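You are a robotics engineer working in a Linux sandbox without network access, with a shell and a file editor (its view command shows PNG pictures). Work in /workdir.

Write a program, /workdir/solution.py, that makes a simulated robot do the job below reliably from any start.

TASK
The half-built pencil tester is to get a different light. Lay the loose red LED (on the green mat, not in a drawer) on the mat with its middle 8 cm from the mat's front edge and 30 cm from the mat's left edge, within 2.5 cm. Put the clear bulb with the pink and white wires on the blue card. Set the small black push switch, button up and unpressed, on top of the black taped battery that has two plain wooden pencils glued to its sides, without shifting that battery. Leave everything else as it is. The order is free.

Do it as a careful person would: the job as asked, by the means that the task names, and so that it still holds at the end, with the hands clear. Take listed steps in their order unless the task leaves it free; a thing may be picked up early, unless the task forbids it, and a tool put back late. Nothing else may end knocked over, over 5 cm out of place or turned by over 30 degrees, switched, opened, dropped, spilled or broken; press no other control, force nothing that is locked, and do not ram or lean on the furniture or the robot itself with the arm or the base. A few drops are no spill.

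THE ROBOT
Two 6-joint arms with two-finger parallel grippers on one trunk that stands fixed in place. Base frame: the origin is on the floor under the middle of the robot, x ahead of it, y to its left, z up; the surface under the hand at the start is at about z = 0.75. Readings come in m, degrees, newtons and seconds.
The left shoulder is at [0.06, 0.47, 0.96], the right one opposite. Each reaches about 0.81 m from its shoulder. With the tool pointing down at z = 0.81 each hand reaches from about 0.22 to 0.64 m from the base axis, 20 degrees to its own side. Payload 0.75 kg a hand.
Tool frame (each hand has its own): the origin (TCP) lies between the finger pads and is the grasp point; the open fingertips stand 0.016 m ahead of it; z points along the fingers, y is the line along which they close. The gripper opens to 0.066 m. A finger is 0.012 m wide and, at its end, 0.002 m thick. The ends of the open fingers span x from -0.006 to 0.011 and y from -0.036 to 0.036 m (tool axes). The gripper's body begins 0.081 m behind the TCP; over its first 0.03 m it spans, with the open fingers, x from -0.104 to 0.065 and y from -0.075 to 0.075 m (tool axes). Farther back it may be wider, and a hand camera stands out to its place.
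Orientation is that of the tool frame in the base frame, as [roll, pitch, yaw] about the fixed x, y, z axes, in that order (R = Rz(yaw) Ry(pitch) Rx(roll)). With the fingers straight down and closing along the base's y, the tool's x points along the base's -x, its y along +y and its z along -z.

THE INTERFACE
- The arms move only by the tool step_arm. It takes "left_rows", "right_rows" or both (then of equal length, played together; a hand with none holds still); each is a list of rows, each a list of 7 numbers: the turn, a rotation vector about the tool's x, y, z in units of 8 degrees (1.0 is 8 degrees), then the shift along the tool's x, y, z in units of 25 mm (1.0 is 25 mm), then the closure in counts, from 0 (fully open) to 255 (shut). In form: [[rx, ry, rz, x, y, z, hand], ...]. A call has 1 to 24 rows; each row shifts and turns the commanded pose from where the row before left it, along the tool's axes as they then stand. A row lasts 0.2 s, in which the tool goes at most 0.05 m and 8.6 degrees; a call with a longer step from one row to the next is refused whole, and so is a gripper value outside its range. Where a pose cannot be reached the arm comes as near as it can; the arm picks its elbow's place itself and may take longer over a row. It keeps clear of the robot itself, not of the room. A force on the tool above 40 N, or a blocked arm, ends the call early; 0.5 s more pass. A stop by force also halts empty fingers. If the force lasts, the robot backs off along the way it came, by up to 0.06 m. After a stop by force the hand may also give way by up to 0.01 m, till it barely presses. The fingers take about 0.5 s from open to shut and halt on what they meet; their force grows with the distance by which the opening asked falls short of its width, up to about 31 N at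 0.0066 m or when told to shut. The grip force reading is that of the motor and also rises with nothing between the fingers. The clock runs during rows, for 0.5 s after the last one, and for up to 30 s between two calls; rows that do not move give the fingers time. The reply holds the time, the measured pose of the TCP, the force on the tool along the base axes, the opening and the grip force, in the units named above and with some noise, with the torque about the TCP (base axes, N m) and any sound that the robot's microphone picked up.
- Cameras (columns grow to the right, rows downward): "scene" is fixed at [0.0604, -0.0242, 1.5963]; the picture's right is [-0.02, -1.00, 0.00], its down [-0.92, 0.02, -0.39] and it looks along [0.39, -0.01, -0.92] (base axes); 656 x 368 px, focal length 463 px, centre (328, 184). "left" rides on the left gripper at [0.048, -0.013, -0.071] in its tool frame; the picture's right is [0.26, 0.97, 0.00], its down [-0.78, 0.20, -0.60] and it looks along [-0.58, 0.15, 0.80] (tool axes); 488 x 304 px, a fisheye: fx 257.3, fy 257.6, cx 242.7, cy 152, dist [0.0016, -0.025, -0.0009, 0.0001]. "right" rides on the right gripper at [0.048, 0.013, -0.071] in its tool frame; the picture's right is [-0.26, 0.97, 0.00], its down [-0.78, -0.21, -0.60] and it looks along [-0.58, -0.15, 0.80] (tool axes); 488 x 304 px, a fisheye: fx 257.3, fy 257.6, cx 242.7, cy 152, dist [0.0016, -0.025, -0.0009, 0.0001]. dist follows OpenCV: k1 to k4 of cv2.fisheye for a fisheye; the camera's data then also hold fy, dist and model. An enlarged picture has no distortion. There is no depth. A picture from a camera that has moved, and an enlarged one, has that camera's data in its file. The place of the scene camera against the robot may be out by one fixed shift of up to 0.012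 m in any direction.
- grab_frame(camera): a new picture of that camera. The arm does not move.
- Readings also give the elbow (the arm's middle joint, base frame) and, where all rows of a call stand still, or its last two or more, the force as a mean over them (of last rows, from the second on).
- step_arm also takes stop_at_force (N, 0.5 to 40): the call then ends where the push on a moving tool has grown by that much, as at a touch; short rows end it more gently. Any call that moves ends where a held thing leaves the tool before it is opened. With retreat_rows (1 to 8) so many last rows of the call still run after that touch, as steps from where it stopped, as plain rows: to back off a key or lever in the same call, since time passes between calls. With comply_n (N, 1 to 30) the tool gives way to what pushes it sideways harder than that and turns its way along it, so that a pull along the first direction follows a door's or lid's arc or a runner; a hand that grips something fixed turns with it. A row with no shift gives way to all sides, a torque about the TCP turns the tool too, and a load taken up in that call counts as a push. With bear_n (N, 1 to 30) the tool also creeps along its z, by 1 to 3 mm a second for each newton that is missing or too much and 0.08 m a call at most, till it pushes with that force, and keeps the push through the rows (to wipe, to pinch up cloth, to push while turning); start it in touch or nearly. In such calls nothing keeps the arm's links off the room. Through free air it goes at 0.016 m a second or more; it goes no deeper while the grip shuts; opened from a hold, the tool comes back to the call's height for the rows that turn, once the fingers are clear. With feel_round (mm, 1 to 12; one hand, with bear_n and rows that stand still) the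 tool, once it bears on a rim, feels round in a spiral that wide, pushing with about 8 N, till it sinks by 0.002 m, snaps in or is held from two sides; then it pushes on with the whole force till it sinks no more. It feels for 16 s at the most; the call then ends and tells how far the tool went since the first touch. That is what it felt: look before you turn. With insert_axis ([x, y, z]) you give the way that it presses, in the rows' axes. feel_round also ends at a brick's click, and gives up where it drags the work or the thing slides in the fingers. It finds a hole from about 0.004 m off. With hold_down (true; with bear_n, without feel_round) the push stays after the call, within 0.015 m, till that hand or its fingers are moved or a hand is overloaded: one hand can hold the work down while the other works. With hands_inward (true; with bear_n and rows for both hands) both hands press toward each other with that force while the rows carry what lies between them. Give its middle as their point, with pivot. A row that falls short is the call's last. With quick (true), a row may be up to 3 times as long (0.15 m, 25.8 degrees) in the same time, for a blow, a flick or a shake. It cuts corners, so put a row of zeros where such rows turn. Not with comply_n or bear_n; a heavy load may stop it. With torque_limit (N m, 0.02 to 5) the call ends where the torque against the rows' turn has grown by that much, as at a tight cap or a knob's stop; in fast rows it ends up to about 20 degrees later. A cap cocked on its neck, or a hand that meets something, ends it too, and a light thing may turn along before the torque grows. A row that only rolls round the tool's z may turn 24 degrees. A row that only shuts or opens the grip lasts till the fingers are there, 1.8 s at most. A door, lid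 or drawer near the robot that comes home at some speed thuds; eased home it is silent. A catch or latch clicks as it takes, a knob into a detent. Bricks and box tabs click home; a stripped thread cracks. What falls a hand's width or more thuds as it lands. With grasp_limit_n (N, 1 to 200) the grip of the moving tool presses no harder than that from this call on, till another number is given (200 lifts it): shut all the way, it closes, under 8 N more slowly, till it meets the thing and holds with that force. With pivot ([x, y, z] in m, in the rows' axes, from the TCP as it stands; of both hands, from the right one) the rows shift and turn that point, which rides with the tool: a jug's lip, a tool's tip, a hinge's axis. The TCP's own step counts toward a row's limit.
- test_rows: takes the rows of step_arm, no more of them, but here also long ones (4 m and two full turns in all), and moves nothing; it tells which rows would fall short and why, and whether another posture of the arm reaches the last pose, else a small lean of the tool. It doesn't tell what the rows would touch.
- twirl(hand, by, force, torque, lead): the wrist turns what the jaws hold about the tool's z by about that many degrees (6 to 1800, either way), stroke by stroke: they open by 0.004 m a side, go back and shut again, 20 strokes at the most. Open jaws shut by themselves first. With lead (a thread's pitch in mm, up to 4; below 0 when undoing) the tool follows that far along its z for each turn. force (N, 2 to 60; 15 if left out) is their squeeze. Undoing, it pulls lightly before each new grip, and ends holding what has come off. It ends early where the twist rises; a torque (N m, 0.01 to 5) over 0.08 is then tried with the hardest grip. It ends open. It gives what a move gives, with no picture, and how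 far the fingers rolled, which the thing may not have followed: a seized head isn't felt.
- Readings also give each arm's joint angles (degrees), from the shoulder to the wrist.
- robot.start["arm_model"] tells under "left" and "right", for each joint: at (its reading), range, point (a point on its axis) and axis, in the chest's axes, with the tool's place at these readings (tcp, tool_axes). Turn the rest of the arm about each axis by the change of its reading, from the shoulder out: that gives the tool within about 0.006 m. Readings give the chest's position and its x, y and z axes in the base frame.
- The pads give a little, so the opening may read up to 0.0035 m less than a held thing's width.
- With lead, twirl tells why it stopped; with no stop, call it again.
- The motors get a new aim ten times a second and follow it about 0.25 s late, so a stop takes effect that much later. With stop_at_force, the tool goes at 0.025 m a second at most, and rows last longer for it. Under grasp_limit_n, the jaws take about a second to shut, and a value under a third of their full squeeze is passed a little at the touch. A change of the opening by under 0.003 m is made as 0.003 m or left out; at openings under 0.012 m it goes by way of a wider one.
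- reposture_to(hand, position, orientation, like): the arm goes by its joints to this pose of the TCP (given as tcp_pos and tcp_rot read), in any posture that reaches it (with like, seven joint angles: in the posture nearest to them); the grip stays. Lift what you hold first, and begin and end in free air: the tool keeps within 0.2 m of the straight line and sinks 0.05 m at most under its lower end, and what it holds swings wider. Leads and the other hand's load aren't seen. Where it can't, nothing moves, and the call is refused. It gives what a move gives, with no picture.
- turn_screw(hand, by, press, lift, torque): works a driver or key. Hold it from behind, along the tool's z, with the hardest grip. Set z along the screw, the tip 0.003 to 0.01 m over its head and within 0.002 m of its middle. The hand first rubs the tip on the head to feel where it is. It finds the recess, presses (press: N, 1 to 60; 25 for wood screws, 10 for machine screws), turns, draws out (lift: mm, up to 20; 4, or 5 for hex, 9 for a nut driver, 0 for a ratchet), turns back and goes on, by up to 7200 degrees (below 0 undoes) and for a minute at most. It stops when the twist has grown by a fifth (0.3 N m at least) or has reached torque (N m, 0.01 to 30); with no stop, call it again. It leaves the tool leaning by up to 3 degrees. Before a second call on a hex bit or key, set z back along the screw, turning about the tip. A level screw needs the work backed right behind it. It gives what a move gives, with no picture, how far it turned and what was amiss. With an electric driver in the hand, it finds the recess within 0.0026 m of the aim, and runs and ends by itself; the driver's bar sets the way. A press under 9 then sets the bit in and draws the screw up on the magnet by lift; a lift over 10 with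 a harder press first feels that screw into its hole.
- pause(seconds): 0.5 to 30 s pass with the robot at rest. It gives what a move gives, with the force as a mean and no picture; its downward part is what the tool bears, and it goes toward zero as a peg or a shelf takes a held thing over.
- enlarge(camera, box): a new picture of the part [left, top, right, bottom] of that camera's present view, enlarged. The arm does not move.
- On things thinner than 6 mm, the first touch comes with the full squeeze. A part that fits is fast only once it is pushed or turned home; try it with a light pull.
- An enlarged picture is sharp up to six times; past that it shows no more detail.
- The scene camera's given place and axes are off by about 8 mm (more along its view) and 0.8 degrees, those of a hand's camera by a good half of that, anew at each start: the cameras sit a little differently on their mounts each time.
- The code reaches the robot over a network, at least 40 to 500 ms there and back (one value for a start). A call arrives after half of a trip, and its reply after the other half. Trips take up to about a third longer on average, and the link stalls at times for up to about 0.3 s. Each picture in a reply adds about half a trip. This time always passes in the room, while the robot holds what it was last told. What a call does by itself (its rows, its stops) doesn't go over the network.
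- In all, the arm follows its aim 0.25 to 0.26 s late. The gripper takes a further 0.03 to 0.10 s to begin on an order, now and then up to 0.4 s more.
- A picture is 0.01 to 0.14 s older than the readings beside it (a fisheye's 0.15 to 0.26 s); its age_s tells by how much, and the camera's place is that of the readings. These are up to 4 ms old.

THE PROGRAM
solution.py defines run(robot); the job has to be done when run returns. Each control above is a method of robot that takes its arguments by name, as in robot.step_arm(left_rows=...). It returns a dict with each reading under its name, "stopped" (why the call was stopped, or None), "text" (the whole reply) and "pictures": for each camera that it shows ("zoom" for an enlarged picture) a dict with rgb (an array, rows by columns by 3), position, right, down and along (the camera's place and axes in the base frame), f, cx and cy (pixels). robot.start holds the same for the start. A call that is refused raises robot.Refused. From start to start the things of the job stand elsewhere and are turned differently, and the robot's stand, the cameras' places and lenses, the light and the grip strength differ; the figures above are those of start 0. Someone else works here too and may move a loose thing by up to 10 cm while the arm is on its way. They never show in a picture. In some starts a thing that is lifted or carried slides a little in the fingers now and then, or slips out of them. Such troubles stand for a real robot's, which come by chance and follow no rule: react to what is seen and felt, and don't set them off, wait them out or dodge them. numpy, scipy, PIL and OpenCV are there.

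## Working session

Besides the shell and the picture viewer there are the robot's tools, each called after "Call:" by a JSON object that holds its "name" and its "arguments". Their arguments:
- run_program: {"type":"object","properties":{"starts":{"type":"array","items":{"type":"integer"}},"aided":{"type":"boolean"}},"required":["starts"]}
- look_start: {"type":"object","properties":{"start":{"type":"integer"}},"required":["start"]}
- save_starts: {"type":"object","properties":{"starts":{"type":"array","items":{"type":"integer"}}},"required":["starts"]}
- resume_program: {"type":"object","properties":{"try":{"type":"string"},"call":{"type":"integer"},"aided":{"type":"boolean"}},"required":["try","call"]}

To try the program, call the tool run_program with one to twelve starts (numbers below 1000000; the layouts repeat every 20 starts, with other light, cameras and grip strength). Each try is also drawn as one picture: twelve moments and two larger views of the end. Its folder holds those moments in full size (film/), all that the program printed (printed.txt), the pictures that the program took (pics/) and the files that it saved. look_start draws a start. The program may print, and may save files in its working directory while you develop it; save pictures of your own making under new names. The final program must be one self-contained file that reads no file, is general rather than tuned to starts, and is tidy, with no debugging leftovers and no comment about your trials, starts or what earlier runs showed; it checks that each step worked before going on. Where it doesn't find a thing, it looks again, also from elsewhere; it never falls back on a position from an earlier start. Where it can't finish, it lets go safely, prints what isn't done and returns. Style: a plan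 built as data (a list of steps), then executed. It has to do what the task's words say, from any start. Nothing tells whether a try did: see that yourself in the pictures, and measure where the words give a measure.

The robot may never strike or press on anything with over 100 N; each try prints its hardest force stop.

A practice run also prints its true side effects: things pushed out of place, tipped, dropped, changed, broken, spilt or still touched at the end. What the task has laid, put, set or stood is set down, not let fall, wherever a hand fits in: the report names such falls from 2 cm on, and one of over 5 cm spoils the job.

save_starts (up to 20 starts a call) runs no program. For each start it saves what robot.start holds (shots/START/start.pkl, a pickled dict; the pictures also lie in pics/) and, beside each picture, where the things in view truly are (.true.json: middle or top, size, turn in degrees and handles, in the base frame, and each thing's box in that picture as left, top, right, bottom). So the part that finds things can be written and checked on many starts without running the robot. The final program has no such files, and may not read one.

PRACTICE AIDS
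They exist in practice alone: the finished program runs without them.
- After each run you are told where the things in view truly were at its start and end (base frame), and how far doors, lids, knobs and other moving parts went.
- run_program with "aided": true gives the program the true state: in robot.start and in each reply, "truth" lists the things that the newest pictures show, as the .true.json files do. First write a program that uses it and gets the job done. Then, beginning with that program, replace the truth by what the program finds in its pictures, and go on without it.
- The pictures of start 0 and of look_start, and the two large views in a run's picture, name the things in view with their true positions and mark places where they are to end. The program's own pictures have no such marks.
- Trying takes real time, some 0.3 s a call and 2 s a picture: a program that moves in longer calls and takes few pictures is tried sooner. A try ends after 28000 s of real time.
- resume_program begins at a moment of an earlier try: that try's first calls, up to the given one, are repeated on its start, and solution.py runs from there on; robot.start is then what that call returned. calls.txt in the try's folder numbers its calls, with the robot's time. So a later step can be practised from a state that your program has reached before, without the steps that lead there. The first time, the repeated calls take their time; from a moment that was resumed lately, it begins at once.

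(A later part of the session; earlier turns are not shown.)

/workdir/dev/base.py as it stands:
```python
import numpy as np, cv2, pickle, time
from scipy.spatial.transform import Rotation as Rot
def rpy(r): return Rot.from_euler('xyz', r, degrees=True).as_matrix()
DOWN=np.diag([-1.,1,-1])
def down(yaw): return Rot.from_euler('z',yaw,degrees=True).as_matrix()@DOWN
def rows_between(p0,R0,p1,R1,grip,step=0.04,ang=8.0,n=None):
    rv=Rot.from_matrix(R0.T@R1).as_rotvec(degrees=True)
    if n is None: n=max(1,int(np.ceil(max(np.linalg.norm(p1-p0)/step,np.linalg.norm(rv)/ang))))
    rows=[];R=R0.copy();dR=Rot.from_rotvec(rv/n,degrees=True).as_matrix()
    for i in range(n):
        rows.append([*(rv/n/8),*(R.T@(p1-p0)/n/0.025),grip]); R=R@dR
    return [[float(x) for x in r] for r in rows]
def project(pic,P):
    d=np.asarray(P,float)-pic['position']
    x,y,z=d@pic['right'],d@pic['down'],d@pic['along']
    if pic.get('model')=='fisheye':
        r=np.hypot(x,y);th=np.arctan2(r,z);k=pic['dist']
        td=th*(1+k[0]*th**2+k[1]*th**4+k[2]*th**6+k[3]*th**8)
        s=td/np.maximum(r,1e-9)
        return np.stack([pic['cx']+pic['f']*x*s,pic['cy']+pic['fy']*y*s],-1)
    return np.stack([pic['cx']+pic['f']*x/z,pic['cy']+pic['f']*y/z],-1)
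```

View /workdir/v/a.png

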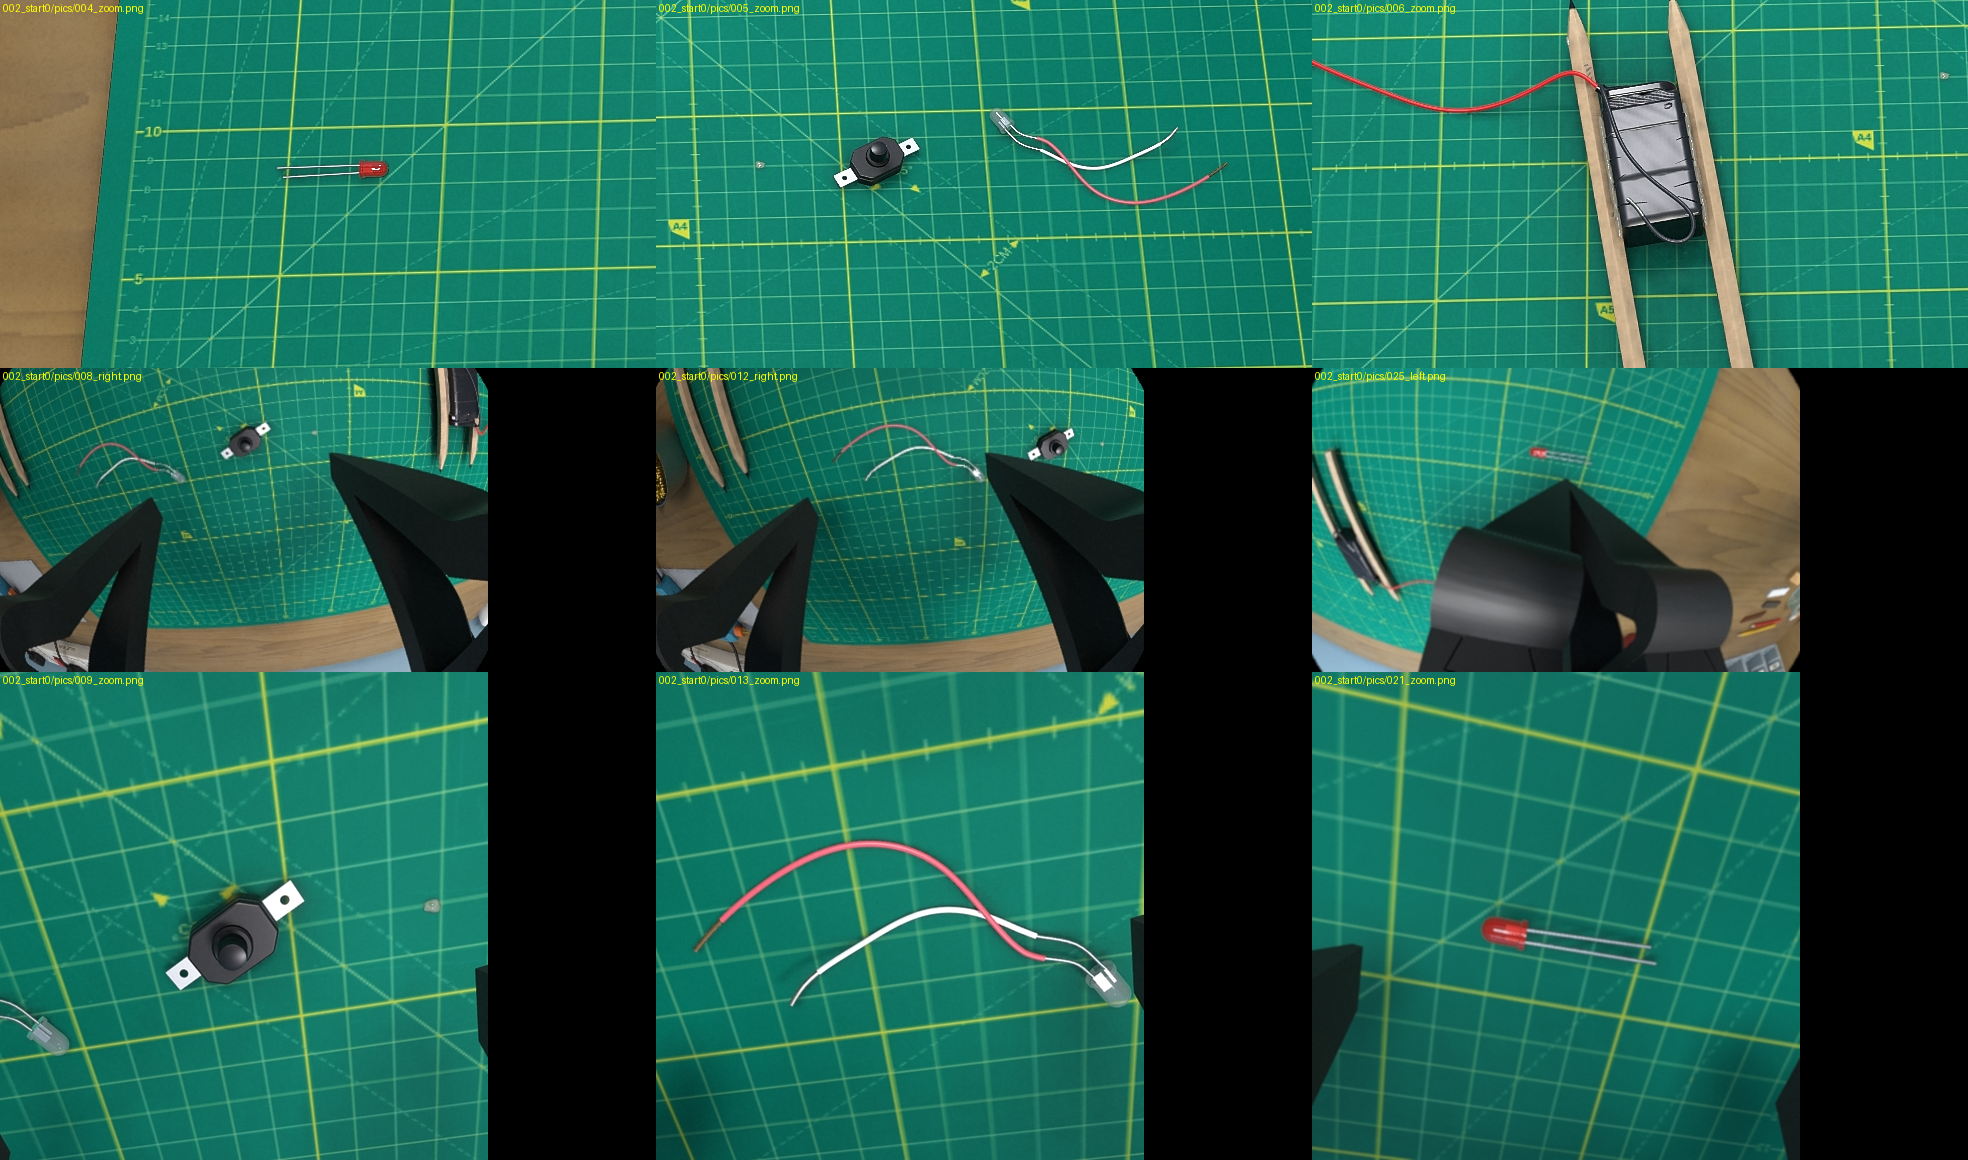

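```bash
cd /workdir; cat dev/base.py > solution.py; cat >> solution.py <<'E'
def run(robot):
    st=robot.start
    cmd={h:[np.array(st[h+'_tcp_pos']),rpy(st[h+'_tcp_rot'])] for h in('left','right')}
    log=[('start',st)]
    def go(h,p,R,grip=0,tag='go',**k):
        rows=rows_between(cmd[h][0],cmd[h][1],np.array(p,float),R,grip)
        r=robot.step_arm(**{h+'_rows':rows},**k)
        cmd[h]=[np.array(p,float),R]
        r['cmd']=(h,np.array(p,float),R)
        log.append((tag,r))
        return r
    go('left',[0.33,0.47,1.0],down(0))
    go('right',[0.33,-0.47,1.0],down(0))
    r=robot.grab_frame(camera='scene'); log.append(('scene',r))
    pic=r['pictures']['scene']
    mat=[t for t in r['truth']+st['truth'] if t['name']=='craft mat' and 'top' in t][0]['top']
    c=np.array([mat[0]+0.075,mat[1],0.753])
    uv=project(pic,[c+[a*0.24,b*0.32,0] for a in(-1,1) for b in(-1,1)])
    lo=np.maximum(uv.min(0),0);hi=np.minimum(uv.max(0),[656,368])
    for u in np.arange(lo[0],hi[0],164):
        for v in np.arange(lo[1],hi[1],92):
            u0=int(min(u,656-164));v0=int(min(v,368-92))
            log.append(('tile',robot.enlarge(camera='scene',box=[u0,v0,u0+164,v0+92])))
    for h,s in(('left',1),('right',-1)):
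        for P,yaw in (([0.36,0.15*s,0.86],0),([0.40,0.12*s,0.82],0),([0.42,0.10*s,0.82],60*s),([0.42,0.10*s,0.82],-60*s),([0.34,0.15*s,0.82],90*s)):
            go(h,P,down(yaw))
            robot.pause(seconds=0.5)
            log.append(('hand',robot.grab_frame(camera=h)))
        for g in (0,170,255):
            go(h,[0.34,0.15*s,0.82],down(90*s),g)
            robot.pause(seconds=1)
            log.append(('fing',robot.grab_frame(camera=h)))
            log.append(('fingz',robot.enlarge(camera=h,box=[140,20,350,230] if g==0 else [195,60,295,160])))
        P=np.array([0.38,0.15*s,0.83])
        go(h,P,down(0))
        for i in range(4): go(h,P,down(0),tag='still')
        for ax in (2,0,1):
            for d in [-1]*8+[1]*14+[-1]*6:
                P=P+np.eye(3)[ax]*d*0.002
                go(h,P,down(0),tag='fine')
        go(h,[0.33,0.47*s,1.0],down(0))
    pickle.dump(log,open('log.pkl','wb'))
E
```

```text
(no output)
```

Call:
{"name": "run_program", "arguments": {"starts": [1,2], "aided": true}}

```text
start 1: the program ran to its end; ended at 206 s after 249 calls; force stops 0; side effects: none; picture: runs/003_start1/film.png
truly, at the start (base frame, m): push switch middle [0.462, -0.056, 0.756], turned -58.0 degrees; taped battery middle [0.427, 0.073, 0.762], turned -81.0 degrees; wired led middle [0.51, -0.017, 0.756], turned 115.0 degrees; release card middle [0.32, -0.14, 0.753], turned -90.0 degrees; led middle [0.322, 0.233, 0.756], turned -90.0 degrees; craft mat top [0.374, 0.005, 0.753], turned -90.0 degrees; tester button middle [0.439, 0.376, 0.777], slid to -0.0 (shut 0.0, open 0.002); wire middle [0.467, 0.159, 0.756]; finished pencil tester middle [0.441, 0.381, 0.762], turned -15.0 degrees; battery meter middle [0.57, 0.385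, 0.762], turned -98.0 degrees; wire middle [0.419, 0.075, 0.772]; glued pencil middle [0.41, 0.087, 0.762], turned 9.0 degrees; battery clip middle [0.453, 0.077, 0.762], turned -81.0 degrees; pencil middle [0.373, -0.24, 0.756], turned -2.0 degrees; glued pencil middle [0.414, 0.053, 0.762], turned 9.0 degrees; pencil middle [0.378, -0.27, 0.756], turned 2.0 degrees
truly, at the end (base frame, m): push switch middle [0.462, -0.056, 0.756], turned -58.0 degrees; taped battery middle [0.427, 0.073, 0.762], turned -81.0 degrees; release card middle [0.32, -0.14, 0.753], turned -90.0 degrees; craft mat top [0.374, 0.005, 0.753], turned -90.0 degrees; soldering iron middle [0.414, -0.507, 0.784], turned -90.0 degrees; soldering iron stand middle [0.415, -0.49, 0.773], turned -90.0 degrees; brass wool tin middle [0.42, -0.326, 0.766], turned -90.0 degrees; pencil middle [0.378, -0.27, 0.756], turned 2.0 degrees; pencil middle [0.373, -0.24, 0.756], turned -2.0 degrees; glue gun trigger middle [0.604, -0.442, 0.765], slid to -0.0 (shut 0.0, open 0.01); hot glue gun middle [0.602, -0.425, 0.765], turned -129.0 degrees; solder reel middle [0.571, -0.609, 0.762], turned -70.0 degrees; silicone drip pad middle [0.605, -0.415, 0.751], turned -90.0 degrees; glue gun cord middle [0.6, -0.595, 0.757]; wire middle [0.467, 0.159, 0.756]; soldering iron cord middle [0.574, -0.719, 0.76]
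truly, parts that move: tester button slides from 0 (shut) to 2 (open) mm: -0 at the start, -0 to -0 on the way, -0 at the end; push switch button slides from 0 (shut) to 2 (open) mm: -0 at the start, -0 to -0 on the way, -0 at the end; shavings drawer slides from 0 (shut) to 48 (open) mm: -0 at the start, -0 to -0 on the way, -0 at the end; glue gun trigger slides from 0 (shut) to 10 (open) mm: -0 at the start, -0 to -0 on the way, -0 at the end

start 2: the program ran to its end; ended at 326 s after 243 calls; force stops 0; side effects: none; picture: runs/003_start2/film.png
truly, at the start (base frame, m): push switch middle [0.515, -0.122, 0.756], turned 20.0 degrees; taped battery middle [0.477, 0.023, 0.762], turned -81.0 degrees; release card middle [0.37, -0.19, 0.753], turned -90.0 degrees; led middle [0.38, 0.087, 0.756], turned -90.0 degrees; craft mat top [0.424, -0.045, 0.753], turned -90.0 degrees; glued pencil middle [0.46, 0.037, 0.762], turned 9.0 degrees; wire middle [0.469, 0.025, 0.772]; glued pencil middle [0.464, 0.003, 0.762], turned 9.0 degrees; wire middle [0.517, 0.109, 0.756]; battery clip middle [0.503, 0.027, 0.762], turned -81.0 degrees; pencil middle [0.428, -0.32, 0.756], turned 2.0 degrees; pencil middle [0.423, -0.29, 0.756], turned -2.0 degrees; brass wool tin middle [0.47, -0.376, 0.766], turned -90.0 degrees; craft mat middle [0.499, -0.045, 0.751], turned -90.0 degrees; finished pencil tester middle [0.491, 0.331, 0.762], turned -15.0 degrees; push switch button middle [0.515, -0.122, 0.762], slid to -0.0 (shut 0.0, open 0.002)
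truly, at the end (base frame, m): push switch middle [0.515, -0.122, 0.756], turned 20.0 degrees; taped battery middle [0.477, 0.023, 0.762], turned -81.0 degrees; release card middle [0.37, -0.19, 0.753], turned -90.0 degrees; led middle [0.38, 0.087, 0.756], turned -90.0 degrees; craft mat top [0.424, -0.045, 0.753], turned -90.0 degrees; soldering iron middle [0.464, -0.557, 0.784], turned -90.0 degrees; brass wool tin middle [0.47, -0.376, 0.766], turned -90.0 degrees; soldering iron stand middle [0.465, -0.54, 0.773], turned -90.0 degrees; beech block middle [0.453, 0.561, 0.754], turned -103.0 degrees; pencil middle [0.428, -0.32, 0.756], turned 2.0 degrees; acrylic bar middle [0.487, 0.544, 0.752], turned -88.0 degrees; pencil middle [0.423, -0.29, 0.756], turned -2.0 degrees; finished pencil tester middle [0.491, 0.331, 0.762], turned -15.0 degrees; steel bar middle [0.521, 0.568, 0.752], turned -96.0 degrees; copper strip middle [0.555, 0.55, 0.751], turned -81.0 degrees; electric pencil sharpener middle [0.645, 0.45, 0.798], turned -90.0 degrees
truly, parts that move: push switch button slides from 0 (shut) to 2 (open) mm: -0 at the start, -0 to -0 on the way, -0 at the end
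```

```bash
cd /workdir; cat > dev/fine.py <<'E'
import pickle,sys,numpy as np
np.set_printoptions(precision=1,suppress=True,linewidth=200)
log=pickle.load(open(sys.argv[1],'rb'))
for tag,r in log:
    if tag in('go','still','fine') and r['cmd'][0]==sys.argv[2]:
        h,p,R=r['cmd']
        print(tag[0],(p*1000).round(),(np.array(r[h+'_tcp_pos'])-p)*1000,np.array(r[h+'_joint angles'])[[0,1,3,4,5,6]],r[h+'_ft_force'])
E
python3 dev/fine.py runs/003_start1/log.pkl left | sed -n 1,72p
```

```text
g [ 330.  470. 1000.] [ 4.1 -1.9 -1.4] [  0.1 -14.5 117.4   0.4  77.4  -0.2] [14.5, -1.2, 1.8]
g [360. 150. 860.] [0.5 4.6 3.6] [46.5 23.4 96.2 -0.3 60.1 46.6] [-9.9, 11.4, 1.2]
g [400. 120. 820.] [-0.9  1.4  4.6] [45.9 35.4 83.7 -0.4 60.5 46. ] [-12.2, 13.0, 2.2]
g [420. 100. 820.] [0.9 0.5 3.2] [ 45.8  41.   73.6  -0.3  64.9 105.5] [-14.5, 15.3, 2.3]
g [420. 100. 820.] [1.3 0.1 2.9] [ 45.8  41.3  73.   -0.3  65.4 -13.6] [-5.4, 7.1, 1.9]
g [340. 150. 820.] [  0.2   1.8 -11. ] [ 48.8  28.3 100.2  -0.5  53.  139. ] [11.9, -11.9, -6.0]
g [340. 150. 820.] [ -0.1   1.9 -10.9] [ 48.9  28.3 100.3  -0.5  52.9 139.1] [10.2, -10.9, -5.9]
g [340. 150. 820.] [ -1.    1.7 -10.6] [ 48.9  28.1 100.6  -0.3  52.7 139.1] [9.1, -10.9, -6.3]
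g [340. 150. 820.] [ -0.7   2.1 -10.1] [ 48.9  28.  100.6  -0.5  52.7 139.2] [7.7, -9.0, -6.6]
g [380. 150. 830.] [ 0.  -0.2  3.7] [45.2 29.  93.2 -0.4 57.4 45.4] [-11.5, 11.3, 1.5]
s [380. 150. 830.] [ 0.2 -0.3  3.8] [45.1 29.  93.1 -0.4 57.5 45.3] [-12.0, 10.9, 0.8]
s [380. 150. 830.] [ 0.4 -0.4  3.9] [45.1 29.1 93.1 -0.4 57.5 45.3] [-12.2, 11.2, 1.1]
s [380. 150. 830.] [ 0.5 -0.4  3.9] [45.1 29.1 93.1 -0.4 57.5 45.3] [-10.3, 9.5, 1.6]
s [380. 150. 830.] [ 0.6 -0.7  4. ] [45.1 29.1 93.  -0.4 57.5 45.3] [-9.7, 9.7, 1.2]
f [380. 150. 828.] [ 0.4 -0.2  4.6] [45.1 29.3 93.  -0.4 57.5 45.3] [-8.3, 7.2, 4.0]
f [380. 150. 826.] [ 1.  -0.8  5.6] [45.1 29.4 93.  -0.4 57.2 45.3] [-4.4, 3.8, 4.1]
f [380. 150. 824.] [ 1.6 -1.3  5.3] [45.1 29.7 93.  -0.4 56.8 45.3] [-3.2, 2.0, 5.5]
f [380. 150. 822.] [ 1.5 -1.3  5.1] [45.1 30.  93.  -0.4 56.6 45.3] [-3.2, 2.1, 4.3]
f [380. 150. 820.] [ 2.1 -1.6  4.7] [45.1 30.3 93.  -0.4 56.3 45.3] [-2.1, 1.8, 5.2]
f [380. 150. 818.] [ 2.2 -1.5  5. ] [45.1 30.5 93.  -0.3 56.1 45.3] [-3.3, 2.2, 6.2]
f [380. 150. 816.] [ 2.4 -1.7  5.7] [45.1 30.6 93.  -0.3 55.9 45.3] [-3.6, 3.1, 5.2]
f [380. 150. 814.] [ 2.3 -1.8  6.3] [45.1 30.8 93.  -0.3 55.8 45.3] [-3.5, 2.9, 4.9]
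f [380. 150. 816.] [ 2.5 -1.6  4.2] [45.  30.8 93.  -0.3 55.7 45.2] [1.1, -2.4, 3.9]
f [380. 150. 818.] [ 2.5 -1.4  2.1] [45.  30.8 93.  -0.3 55.7 45.2] [-0.6, 0.5, 1.4]
f [380. 150. 820.] [ 1.9 -0.5  0.1] [45.  30.8 93.  -0.3 56.  45.2] [0.1, -0.7, -0.6]
f [380. 150. 822.] [ 1.3  0.  -2. ] [45.  30.8 93.  -0.3 56.3 45.2] [-0.6, 0.1, -1.6]
f [380. 150. 824.] [ 0.7  0.7 -3.8] [45.  30.8 93.  -0.4 56.6 45.2] [-1.7, 0.8, -1.9]
f [380. 150. 826.] [ 0.1  1.2 -6. ] [45.  30.8 93.  -0.4 56.8 45.2] [-1.9, 1.6, -3.6]
f [380. 150. 828.] [-0.2  1.5 -7.8] [45.  30.8 93.  -0.4 57.  45.2] [-3.2, 1.1, -4.5]
f [380. 150. 830.] [-0.9  2.2 -9.3] [45.  30.8 93.  -0.4 57.3 45.2] [-1.0, 1.2, -4.2]
f [380. 150. 832.] [ -1.5   2.9 -11.2] [45.  30.8 93.  -0.4 57.7 45.2] [-0.8, 1.4, -7.2]
f [380. 150. 834.] [ -2.3   3.7 -12.7] [45.  30.8 92.9 -0.4 58.  45.2] [-1.6, 1.4, -8.0]
f [380. 150. 836.] [ -2.8   4.2 -14.2] [45.  30.7 92.9 -0.4 58.3 45.2] [-1.5, 1.0, -9.2]
f [380. 150. 838.] [ -2.7   4.1 -15.2] [45.  30.6 92.8 -0.4 58.5 45.2] [2.1, -3.0, -9.3]
f [380. 150. 840.] [ -2.7   4.6 -15.2] [45.  30.4 92.8 -0.4 58.8 45.2] [1.1, -1.5, -9.0]
f [380. 150. 842.] [ -2.8   4.5 -15.5] [45.  30.2 92.8 -0.4 59.  45.2] [1.2, -1.9, -9.7]
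f [380. 150. 840.] [ -2.5   3.9 -12.6] [45.  30.2 92.6 -0.4 59.  45.2] [-2.5, 2.8, -6.9]
f [380. 150. 838.] [ -2.1   3.4 -10.3] [45.  30.1 92.6 -0.3 58.9 45.2] [1.5, -0.7, -4.0]
f [380. 150. 836.] [-1.1  2.9 -8.3] [45.  30.1 92.6 -0.3 58.7 45.2] [4.3, -4.2, -2.9]
f [380. 150. 834.] [-0.5  2.2 -6.3] [45.  30.1 92.6 -0.3 58.4 45.2] [3.3, -4.3, -1.2]
f [380. 150. 832.] [-0.1  1.8 -4.3] [45.  30.1 92.6 -0.3 58.2 45.2] [4.9, -5.6, -0.5]
f [380. 150. 830.] [ 0.4  1.  -2.2] [45.  30.1 92.6 -0.3 58.  45.2] [1.9, -3.3, -0.7]
f [378. 150. 830.] [ 2.3  1.2 -3.3] [45.  30.1 92.9 -0.3 57.6 45.2] [7.9, -7.6, 0.7]
f [376. 150. 830.] [ 2.4  1.2 -4.5] [45.2 30.1 93.2 -0.3 57.4 45.3] [9.2, -8.1, -1.0]
f [374. 150. 830.] [ 2.1  2.  -6.2] [45.3 30.1 93.6 -0.3 57.3 45.5] [10.4, -9.5, -2.1]
f [372. 150. 830.] [ 1.3  2.3 -7.8] [45.5 30.1 94.  -0.3 57.1 45.6] [11.1, -11.2, -3.7]
f [370. 150. 830.] [ 0.7  2.2 -9.7] [45.8 30.  94.4 -0.3 56.9 45.9] [11.7, -11.3, -4.1]
f [368. 150. 830.] [  0.6   2.7 -10.8] [45.9 30.  94.8 -0.3 56.8 46. ] [13.2, -12.8, -5.7]
f [366. 150. 830.] [  0.7   2.  -11.3] [46.2 30.  95.  -0.3 56.7 46.3] [14.1, -13.6, -5.7]
f [364. 150. 830.] [  0.5   2.9 -11.8] [46.3 29.7 95.5 -0.3 56.4 46.4] [13.5, -12.5, -4.7]
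f [366. 150. 830.] [ -1.6   3.  -11.8] [46.3 29.7 95.6 -0.3 56.4 46.4] [5.8, -7.1, -5.6]
f [368. 150. 830.] [ -2.6   3.6 -11.6] [46.2 29.7 95.6 -0.3 56.4 46.3] [-1.9, 1.0, -6.4]
f [370. 150. 830.] [ -4.1   3.3 -10.9] [46.1 29.6 95.5 -0.3 56.4 46.2] [-3.5, 2.1, -6.8]
f [372. 150. 830.] [-3.   3.5 -9.5] [45.8 29.6 95.1 -0.3 56.5 45.9] [-5.5, 3.6, -5.4]
f [374. 150. 830.] [-2.8  2.8 -7.3] [45.7 29.6 94.7 -0.3 56.7 45.8] [-6.0, 5.5, -3.8]
f [376. 150. 830.] [-2.2  2.1 -5.4] [45.5 29.6 94.2 -0.3 56.9 45.6] [-5.1, 4.7, -3.2]
f [378. 150. 830.] [-2.   1.5 -4.2] [45.3 29.6 93.9 -0.3 56.9 45.5] [-7.2, 6.6, -3.0]
f [380. 150. 830.] [-1.6  2.  -3.1] [45.1 29.6 93.7 -0.3 56.9 45.2] [-8.3, 8.1, -1.7]
f [382. 150. 830.] [-1.6  1.3 -1. ] [45.  29.6 93.2 -0.3 57.2 45.1] [-10.3, 8.1, -0.4]
f [384. 150. 830.] [-0.6  0.8  1.1] [44.8 29.6 92.7 -0.3 57.5 44.9] [-12.0, 10.1, 0.5]
f [386. 150. 830.] [-0.4  0.7  3. ] [44.6 29.6 92.2 -0.3 57.7 44.7] [-13.2, 11.6, 1.1]
f [388. 150. 830.] [-0.9  0.2  3.2] [44.5 29.8 91.9 -0.3 57.9 44.5] [-12.7, 11.8, 0.3]
f [390. 150. 830.] [-0.3  0.1  3.4] [44.3 30.1 91.3 -0.3 58.1 44.3] [-12.8, 11.2, 1.3]
f [392. 150. 830.] [-0.6 -0.3  3.3] [44.1 30.4 90.9 -0.3 58.3 44.2] [-12.8, 12.3, 0.6]
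f [390. 150. 830.] [ 1.6 -0.4  3.3] [44.1 30.4 90.8 -0.3 58.3 44.2] [-3.8, 3.6, 2.9]
f [388. 150. 830.] [ 2.9 -0.5  2.9] [44.2 30.4 90.9 -0.3 58.3 44.2] [5.1, -4.5, 4.9]
f [386. 150. 830.] [ 3.3 -0.1  1.4] [44.3 30.4 91.2 -0.3 58.2 44.3] [5.7, -5.5, 1.8]
f [384. 150. 830.] [ 3.4 -0.3  0.1] [44.5 30.4 91.5 -0.3 58.1 44.5] [6.5, -6.0, 2.0]
f [382. 150. 830.] [ 2.6  0.4 -1.7] [44.7 30.4 91.9 -0.3 58.  44.8] [7.6, -6.8, 0.3]
f [380. 150. 830.] [ 1.9  1.1 -4.1] [44.9 30.4 92.5 -0.3 57.6 45. ] [7.6, -8.9, -1.5]
f [380. 148. 830.] [ 1.5  2.8 -4.2] [44.9 30.4 92.6 -0.3 57.6 45. ] [2.1, -1.2, -2.5]
f [380. 146. 830.] [ 0.5  3.6 -4.2] [45.1 30.4 92.6 -0.3 57.6 45.2] [-4.4, 4.7, -3.5]
```

```bash
cd /workdir; cat > dev/kin.py <<'E'
import numpy as np
from scipy.spatial.transform import Rotation as Rot
J=[0,1,3,4,5,6]
class Chain:
    def __init__(s,st,h):
        m=st['arm_model'][h]
        s.q0=np.array(m['at'])[J]; s.pt=np.array(m['point'])[J]+st['chest position']
        a=np.array(m['axis'])[J]; s.ax=a/np.linalg.norm(a,axis=1)[:,None]
        s.T0=np.eye(4); s.T0[:3,3]=st[h+'_tcp_pos']; s.T0[:3,:3]=Rot.from_matrix(np.array(m['tool_axes']).T).as_matrix()
    def fk(s,q,jac=False):
        T=np.eye(4);A=[];P=[]
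        for a,p,d in zip(s.ax,s.pt,np.radians(q-s.q0)):
            A.append(T[:3,:3]@a);P.append(T[:3,:3]@p+T[:3,3])
            E=np.eye(4);E[:3,:3]=Rot.from_rotvec(a*d).as_matrix();E[:3,3]=p-E[:3,:3]@p
            T=T@E
        T=T@s.T0
        if jac: return T,np.vstack([np.cross(A,T[:3,3]-P).T,np.array(A).T])
        return T
    def ik(s,p,R,q):
        q=np.array(q,float)
        for i in range(30):
            T,Jm=s.fk(q,True)
            e=np.r_[p-T[:3,3],Rot.from_matrix(R@T[:3,:3].T).as_rotvec()]
            if np.abs(e).max()<1e-7: break
            q+=np.degrees(np.linalg.solve(Jm,e))
        return q
E
cat > dev/fine2.py <<'E'
import pickle,sys,numpy as np
sys.path.insert(0,'dev')
from kin import *; from base import *
np.set_printoptions(precision=2,suppress=True,linewidth=200)
log=pickle.load(open(sys.argv[1],'rb'));h=sys.argv[2]
c=Chain(log[0][1],h);qp=c.q0
E=[]
for tag,r in log:
    if tag in('go','still','fine') and r['cmd'][0]==h:
        _,p,R=r['cmd']
        qr=np.array(r[h+'_joint angles'])[J]
        q=c.ik(np.array(r[h+'_tcp_pos']),rpy(r[h+'_tcp_rot']),qr)
        qc=c.ik(p,R,q)
        if len(sys.argv)>3: print(tag[0],'dq',q-qp,'lag',qc-q,'fkerr',((c.fk(qr)[:3,3]-r[h+'_tcp_pos'])*1000).round(1))
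        E.append((q-qp,qc-q,tag=='fine'))
        qp=q
d=np.array([e[0] for e in E]);l=np.array([e[1] for e in E]);f=np.array([e[2] for e in E])
for j in range(6):
    for nm,m in(('fine',f),('big',~f)):
        a=l[(d[:,j]>0.12)&m,j];b=l[(d[:,j]<-0.12)&m,j]
        if len(a) and len(b): print(j,nm,'+ %.2f sd %.2f (%d)  - %.2f sd %.2f (%d)'%(a.mean(),a.std(),len(a),b.mean(),b.std(),len(b)),end='   ')
    print()
E
python3 dev/fine2.py runs/003_start1/log.pkl left v | sed -n 1,45p; for s in 1 2; do for h in left right; do echo $s $h; python3 dev/fine2.py runs/003_start$s/log.pkl $h; done; done
```

```text
g dq [-28.05 -31.06  35.12   0.43  -4.53 -28.14] lag [-0.11 -0.98  0.63 -0.41  0.14  0.08] fkerr [-0.2  0.   0.1]
g dq [ 46.43  37.91 -21.19  -0.79 -17.28  46.81] lag [ 0.3   1.02 -0.92  0.42  0.24  0.09] fkerr [ 0.1 -0.   0.3]
g dq [ -0.61  12.03 -12.63   0.     0.46  -0.62] lag [-0.11  1.01 -0.88  0.42  0.35 -0.31] fkerr [-0.1  0.5 -0.1]
g dq [ -0.13   5.57 -10.11   0.04   4.46  59.42] lag [-0.03  0.58 -0.43  0.39  0.37  0.21] fkerr [-0.4  0.1 -0.4]
g dq [   0.      0.3    -0.5    -0.05    0.49 -119.08] lag [-0.02  0.29  0.06  0.37 -0.06 -0.68] fkerr [-0.1 -0.4  0.1]
g dq [  3.01 -12.95  27.24  -0.07 -12.56 152.53] lag [-0.01 -1.88  0.71  0.5  -0.35 -0.22] fkerr [0.1 0.  0.6]
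g dq [ 0.05 -0.01 -0.   -0.08  0.09  0.2 ] lag [-0.06 -1.86  0.71  0.58 -0.43 -0.42] fkerr [-0.4 -0.3  0.1]
g dq [ 0.02 -0.22  0.32  0.25 -0.33 -0.14] lag [-0.07 -1.65  0.39  0.33 -0.11 -0.28] fkerr [-0.4  0.1  0. ]
g dq [ 0.03 -0.1   0.06 -0.27 -0.02  0.3 ] lag [-0.11 -1.54  0.32  0.6  -0.09 -0.58] fkerr [-0.1 -0.1  0.3]
g dq [ -3.74   1.04  -7.47   0.17   4.83 -93.89] lag [-0.17  0.55 -0.14  0.42 -0.05 -0.5 ] fkerr [-0.1 -0.3  0.3]
s dq [-0.01  0.02 -0.06  0.    0.04 -0.11] lag [-0.17  0.52 -0.08  0.42 -0.09 -0.39] fkerr [0.4 0.2 0.7]
s dq [-0.01  0.02 -0.07  0.    0.04 -0.01] lag [-0.16  0.5  -0.01  0.42 -0.13 -0.38] fkerr [ 0.1  0.5 -0.2]
s dq [-0.04 -0.03  0.05  0.08 -0.09 -0.09] lag [-0.12  0.53 -0.06  0.34 -0.04 -0.3 ] fkerr [-0.   0.5 -0.2]
s dq [ 0.02  0.04 -0.09  0.    0.05  0.02] lag [-0.13  0.49  0.02  0.34 -0.09 -0.31] fkerr [0.3 0.3 0.1]
f dq [ 0.    0.18 -0.01 -0.08  0.04  0.05] lag [-0.14  0.52  0.11  0.42 -0.42 -0.36] fkerr [ 0.2  0.1 -0.1]
f dq [-0.    0.16 -0.06 -0.   -0.24  0.  ] lag [-0.14  0.57  0.25  0.42 -0.47 -0.36] fkerr [0.2 0.1 0.1]
f dq [-0.01  0.28  0.02 -0.   -0.44 -0.01] lag [-0.13  0.49  0.31  0.42 -0.32 -0.36] fkerr [0.1 0.1 0.1]
f dq [-0.02  0.25  0.04  0.08 -0.23 -0.07] lag [-0.11  0.45  0.35  0.34 -0.38 -0.29] fkerr [ 0.2  0.1 -0.1]
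f dq [-0.03  0.35 -0.08 -0.   -0.27 -0.03] lag [-0.08  0.31  0.51  0.34 -0.4  -0.27] fkerr [-0.2  0.2 -0.1]
f dq [-0.02  0.18  0.07 -0.   -0.25 -0.02] lag [-0.06  0.35  0.51  0.34 -0.44 -0.25] fkerr [-0.3 -0.3  0. ]
f dq [-0.    0.18 -0.03 -0.   -0.15  0.  ] lag [-0.06  0.38  0.62  0.34 -0.57 -0.25] fkerr [-0.2 -0.4  0.6]
f dq [ 0.02  0.15  0.05 -0.   -0.2   0.02] lag [-0.08  0.45  0.63  0.34 -0.66 -0.27] fkerr [-0.2 -0.2  0.4]
f dq [-0.04  0.01  0.    0.   -0.01 -0.04] lag [-0.04  0.22  0.56  0.34 -0.36 -0.24] fkerr [ 0.4 -0.1  0.5]
f dq [-0.02 -0.01  0.04  0.   -0.03 -0.02] lag [-0.03  0.02  0.44  0.34 -0.04 -0.22] fkerr [ 0.4 -0.3  0.6]
f dq [-0.03 -0.01  0.02  0.    0.27 -0.03] lag [ 0.   -0.18  0.35  0.34 -0.03 -0.19] fkerr [ 0.3 -0.5  0.6]
f dq [ 0.01  0.04 -0.06  0.    0.3   0.01] lag [-0.01 -0.43  0.33  0.34 -0.04 -0.2 ] fkerr [ 0.1 -0.2  0.7]
f dq [-0.01 -0.01 -0.03  0.    0.32  0.09] lag [ 0.   -0.63  0.27  0.34 -0.07 -0.29] fkerr [0.2 0.  0.5]
f dq [ 0.04  0.02  0.02 -0.08  0.18  0.08] lag [-0.04 -0.86  0.17  0.42  0.04 -0.37] fkerr [0.3 0.  0.7]
f dq [-0.   -0.01 -0.03  0.    0.18 -0.  ] lag [-0.04 -1.05  0.12  0.42  0.16 -0.37] fkerr [0.1 0.2 0.5]
f dq [-0.   -0.05 -0.02  0.    0.35 -0.  ] lag [-0.04 -1.21  0.05  0.42  0.1  -0.36] fkerr [0.1 0.3 0. ]
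f dq [-0.01  0.   -0.02  0.    0.3  -0.01] lag [-0.03 -1.41 -0.02  0.42  0.09 -0.35] fkerr [-0.3  0.5 -0.1]
f dq [-0.   -0.07  0.02  0.    0.33 -0.01] lag [-0.03 -1.54 -0.13  0.41  0.05 -0.34] fkerr [ 0.2  0.  -0.1]
f dq [-0.   -0.01 -0.1   0.    0.39 -0.01] lag [-0.03 -1.74 -0.13  0.41 -0.04 -0.34] fkerr [0.1 0.1 0.2]
f dq [-0.   -0.08 -0.08  0.    0.16 -0.  ] lag [-0.03 -1.85 -0.15  0.41  0.09 -0.33] fkerr [0.2 0.1 0.4]
f dq [-0.04 -0.26  0.02 -0.    0.24 -0.05] lag [ 0.02 -1.78 -0.27  0.41  0.14 -0.29] fkerr [-0.2 -0.   0. ]
f dq [ 0.02 -0.18 -0.07  0.    0.25  0.02] lag [-0.   -1.8  -0.3   0.41  0.2  -0.3 ] fkerr [-0.3  0.3 -0.1]
f dq [ 0.03 -0.07 -0.08  0.    0.01  0.03] lag [-0.03 -1.54 -0.12  0.41 -0.11 -0.33] fkerr [ 0.3 -0.  -0.1]
f dq [ 0.01 -0.01 -0.05 -0.   -0.08  0.01] lag [-0.04 -1.33  0.03  0.41 -0.33 -0.34] fkerr [ 0.1 -0.2  0.3]
f dq [-0.04  0.01 -0.02 -0.   -0.27 -0.04] lag [ 0.01 -1.14  0.15  0.41 -0.36 -0.31] fkerr [-0.4 -0.2  0.3]
f dq [ 0.01 -0.01  0.02 -0.   -0.29  0.01] lag [-0.   -0.93  0.23  0.41 -0.36 -0.32] fkerr [-0.3 -0.2  0.3]
f dq [-0.03 -0.03  0.05  0.08 -0.23 -0.07] lag [ 0.03 -0.7   0.27  0.33 -0.42 -0.25] fkerr [-0.2 -0.3  0.3]
f dq [ 0.06  0.02 -0.06 -0.08 -0.17  0.1 ] lag [-0.03 -0.51  0.42  0.42 -0.54 -0.35] fkerr [-0.2  0.   0.2]
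f dq [-0.01  0.    0.25 -0.   -0.39 -0.01] lag [ 0.16 -0.74  0.57  0.42 -0.33 -0.17] fkerr [-0.4  0.2 -0. ]
f dq [ 0.17 -0.01  0.29  0.   -0.14  0.07] lag [ 0.17 -0.95  0.68  0.42 -0.37 -0.06] fkerr [-0.5 -0.1 -0.2]
f dq [ 0.14 -0.01  0.41  0.   -0.12  0.13] lag [ 0.22 -1.16  0.66  0.41 -0.42 -0.01] fkerr [-0.3  0.1 -0.2]
1 left
0 fine + 0.15 sd 0.04 (19)  - -0.14 sd 0.04 (19)   0 big + 0.14 sd 0.15 (2)  - -0.07 sd 0.08 (5)   
1 fine + 0.52 sd 0.12 (13)  - -1.77 sd 0.07 (6)   1 big + 0.69 sd 0.29 (5)  - -1.37 sd 0.40 (4)   
2 fine + 0.55 sd 0.14 (24)  - -0.51 sd 0.09 (21)   2 big + 0.22 sd 0.63 (4)  - -0.46 sd 0.39 (5)   
3 big + -0.04 sd 0.42 (4)  - 0.51 sd 0.09 (2)   
4 fine + 0.16 sd 0.13 (24)  - -0.31 sd 0.16 (28)   4 big + 0.27 sd 0.30 (5)  - -0.02 sd 0.23 (4)   
5 fine + 0.00 sd 0.05 (18)  - -0.30 sd 0.06 (19)   5 big + -0.18 sd 0.30 (5)  - -0.22 sd 0.36 (6)   
1 right
0 fine + 0.06 sd 0.04 (18)  - -0.20 sd 0.03 (22)   0 big + 0.15 sd 0.04 (2)  - -0.16 sd 0.11 (4)   
1 fine + 0.61 sd 0.07 (18)  - -1.49 sd 0.05 (8)   1 big + 0.69 sd 0.18 (4)  - -1.10 sd 0.31 (3)   
2 fine + 0.49 sd 0.15 (22)  - -0.47 sd 0.12 (25)   2 big + 0.13 sd 0.57 (4)  - -0.37 sd 0.27 (5)   
3 big + -0.56 sd 0.27 (4)  - -0.12 sd 0.04 (2)   
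4 fine + 0.42 sd 0.14 (27)  - 0.03 sd 0.11 (23)   4 big + 0.22 sd 0.26 (5)  - 0.04 sd 0.32 (5)   
5 fine + 0.27 sd 0.05 (17)  - 0.00 sd 0.03 (22)   5 big + 0.43 sd 0.28 (3)  - -0.08 sd 0.30 (5)   
2 left
0 fine + 0.17 sd 0.04 (22)  - -0.15 sd 0.05 (20)   0 big + 0.14 sd 0.21 (2)  - -0.06 sd 0.10 (5)   
1 fine + 0.72 sd 0.09 (14)  - -1.41 sd 0.11 (8)   1 big + 0.70 sd 0.12 (5)  - -1.04 sd 0.26 (4)   
2 fine + 0.41 sd 0.17 (26)  - -0.41 sd 0.17 (24)   2 big + 0.05 sd 0.37 (5)  - -0.38 sd 0.17 (5)   
3 big + -0.57 sd 0.36 (3)  - 0.10 sd 0.17 (2)   
4 fine + 0.19 sd 0.07 (25)  - -0.21 sd 0.10 (26)   4 big + 0.19 sd 0.24 (4)  - 0.13 sd 0.23 (4)   
5 fine + 0.44 sd 0.06 (19)  - 0.11 sd 0.06 (19)   5 big + 0.22 sd 0.27 (3)  - -0.00 sd 0.46 (5)   
2 right
0 fine + 0.08 sd 0.06 (19)  - -0.21 sd 0.05 (15)   0 big + 0.03 sd 0.19 (2)  - -0.20 sd 0.18 (5)   
1 fine + 0.61 sd 0.07 (12)  - -1.72 sd 0.05 (6)   1 big + 0.51 sd 0.09 (4)  - -1.31 sd 0.22 (5)   
2 fine + 0.13 sd 0.15 (26)  - -0.62 sd 0.13 (23)   2 big + -0.10 sd 0.61 (5)  - -0.36 sd 0.20 (6)   
3 big + -0.02 sd 0.28 (3)  - 0.39 sd 0.12 (3)   
4 fine + 0.50 sd 0.09 (30)  - 0.11 sd 0.10 (27)   4 big + 0.40 sd 0.43 (4)  - 0.01 sd 0.34 (5)   
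5 fine + -0.15 sd 0.07 (17)  - -0.44 sd 0.06 (16)   5 big + 0.01 sd 0.22 (5)  - -0.23 sd 0.28 (7)   
```

```bash
cd /workdir; cat > dev/fz.py <<'E'
import pickle,sys,numpy as np
from PIL import Image
ims=[]
for s in (1,2):
    log=pickle.load(open(f'runs/003_start{s}/log.pkl','rb'))
    for tag,r in log:
        if tag=='fingz': ims.append(r['pictures']['zoom']['rgb']); print(r['left_opening'],r['right_opening'],r['left_grip_force'],r['right_grip_force'],{k:v for k,v in r['pictures']['zoom'].items() if k in('f','cx','cy')})
ims=ims[:3]+ims[9:]
im=np.vstack([np.hstack(ims[:3]),np.hstack(ims[3:])])
im=(255*(im/255.)**0.6).astype(np.uint8)
Image.fromarray(im).save('v/a.png')
E
python3 dev/fz.py
```

```text
Traceback (most recent call last):
  File "/workdir/dev/fz.py", line 7, in <module>
    if tag=='fingz': ims.append(r['pictures']['zoom']['rgb']); print(r['left_opening'],r['right_opening'],r['left_grip_force'],r['right_grip_force'],{k:v for k,v in r['pictures']['zoom'].items() if k in('f','cx','cy')})
                                                                     ~^^^^^^^^^^^^^^^^
KeyError: 'left_opening'
```

View /workdir/v/a.png

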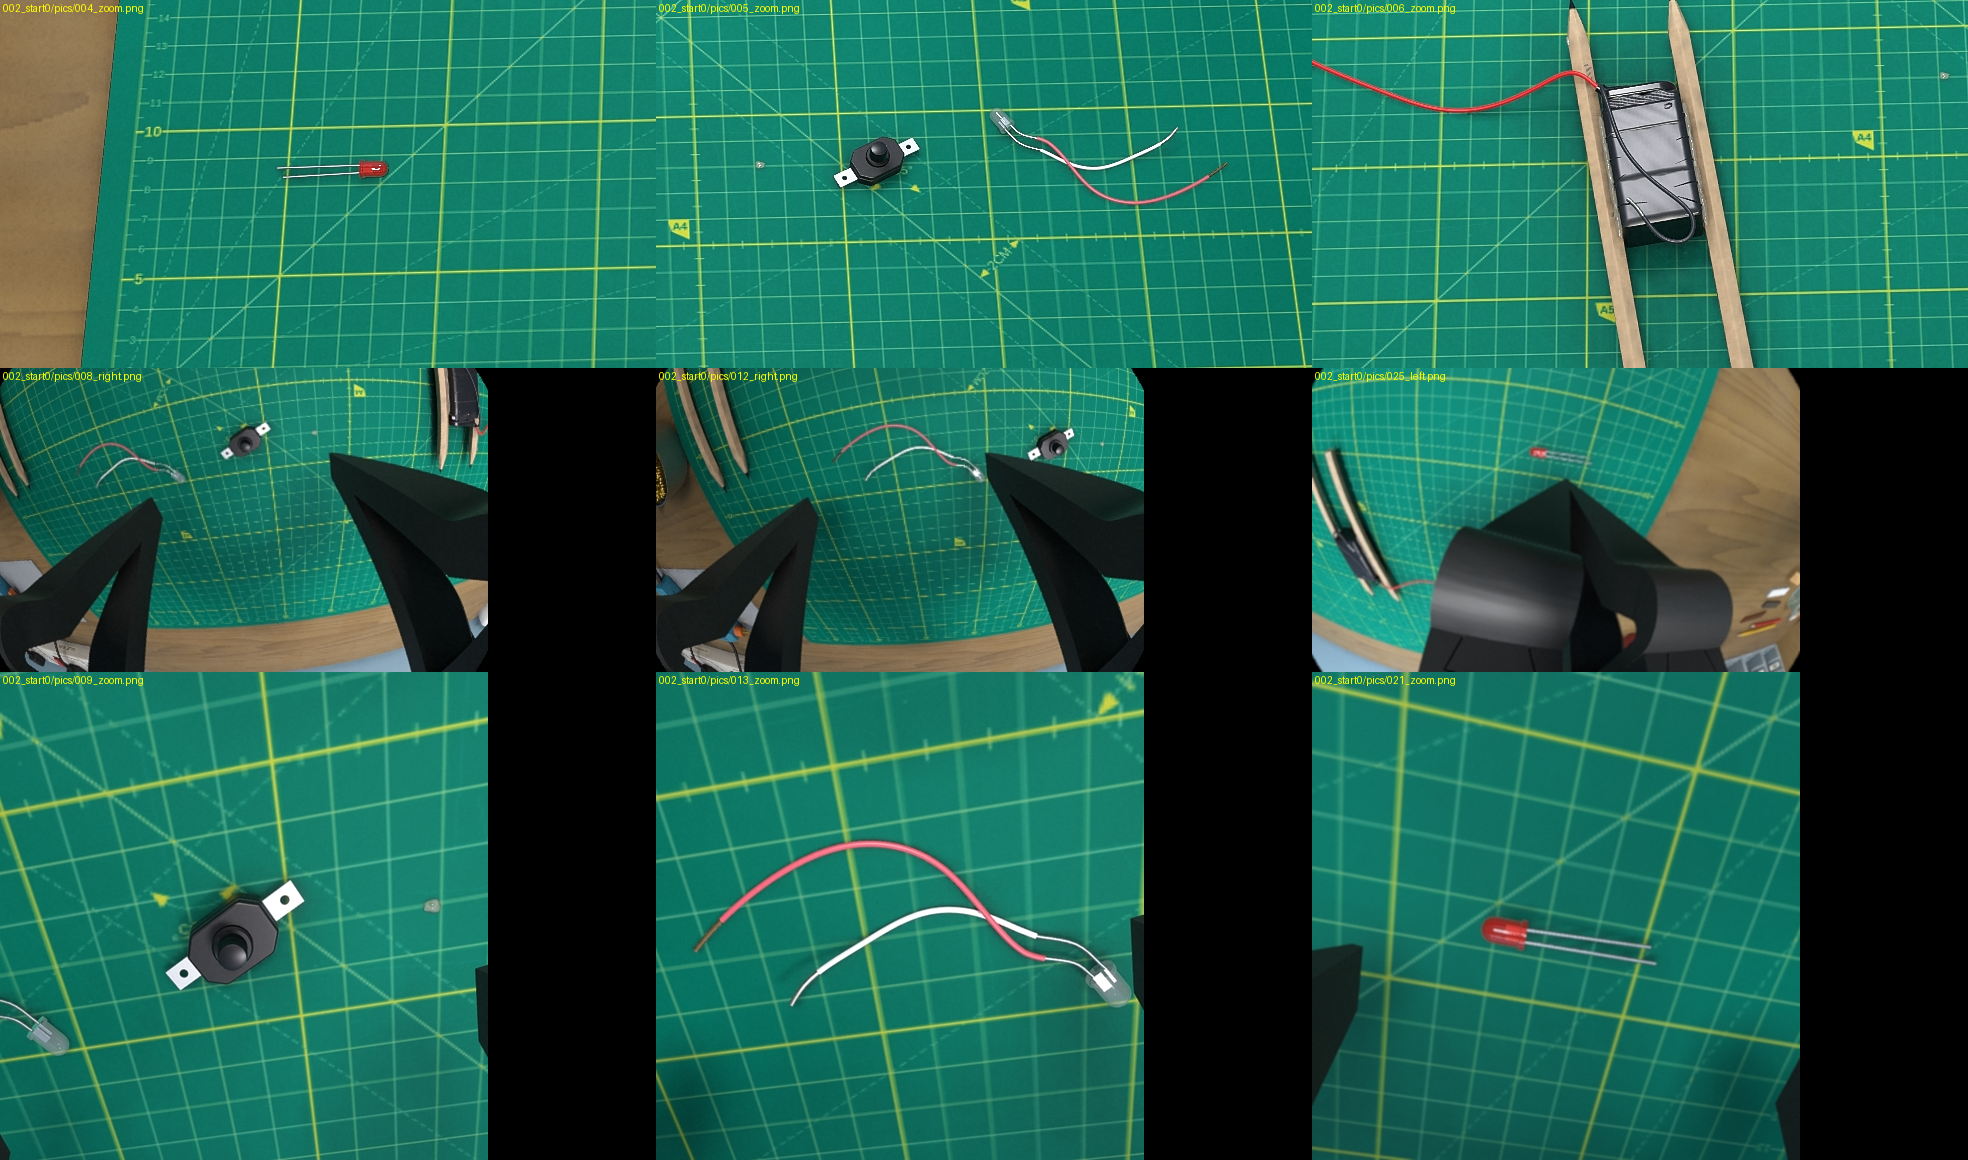

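```bash
cd /workdir; sed -i "s/print(r\['left_opening'\],r\['right_opening'\],r\['left_grip_force'\],r\['right_grip_force'\],/print(list(r),/" dev/fz.py; python3 dev/fz.py | head -3; python3 - <<'E'
import pickle
log=pickle.load(open(f'/workdir/runs/003_start1/log.pkl','rb'))
for tag,r in log:
    if tag=='fing': print(list(r))
    if tag=='go': print(r['left_opening'],r['right_opening'],r['left_grip_force'],r['right_grip_force'],end=' | ')
E
```

```text
['stopped', 'text', '1.97 times; it has an f, cx and cy of its own', 'truth', 'pictures'] {'f': 507.1, 'cx': 237.6, 'cy': 312.9}
['stopped', 'text', '4.60 times; it has an f, cx and cy of its own', 'truth', 'pictures'] {'f': 1184.8, 'cx': 232.5, 'cy': 449.6}
['stopped', 'text', '4.60 times; it has an f, cx and cy of its own', 'truth', 'pictures'] {'f': 1184.8, 'cx': 232.5, 'cy': 449.6}
0.066 0.066 0.2 0.0 | 0.066 0.066 0.0 0.1 | 0.066 0.066 0.0 0.1 | 0.066 0.066 0.0 0.0 | 0.066 0.066 0.0 0.1 | 0.066 0.066 0.1 0.1 | 0.066 0.066 0.1 0.0 | 0.066 0.066 0.0 0.0 | ['stopped', 'text', 'taken', 'truth', 'pictures']
0.0224 0.066 0.0 0.1 | ['stopped', 'text', 'taken', 'truth', 'pictures']
0.0 0.066 19.2 0.0 | ['stopped', 'text', 'taken', 'truth', 'pictures']
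0.066 0.066 0.1 0.0 | 0.066 0.066 0.0 0.1 | 0.066 0.066 0.1 0.1 | 0.066 0.066 0.1 0.2 | 0.066 0.066 0.1 0.1 | 0.066 0.066 0.0 0.1 | 0.066 0.066 0.0 0.1 | 0.066 0.066 0.1 0.0 | ['stopped', 'text', 'taken', 'truth', 'pictures']
0.066 0.0224 0.0 0.1 | ['stopped', 'text', 'taken', 'truth', 'pictures']
0.066 0.0 0.0 19.2 | ['stopped', 'text', 'taken', 'truth', 'pictures']
0.066 0.0658 0.1 0.0 | 0.066 0.0658 0.1 0.0 | 
```

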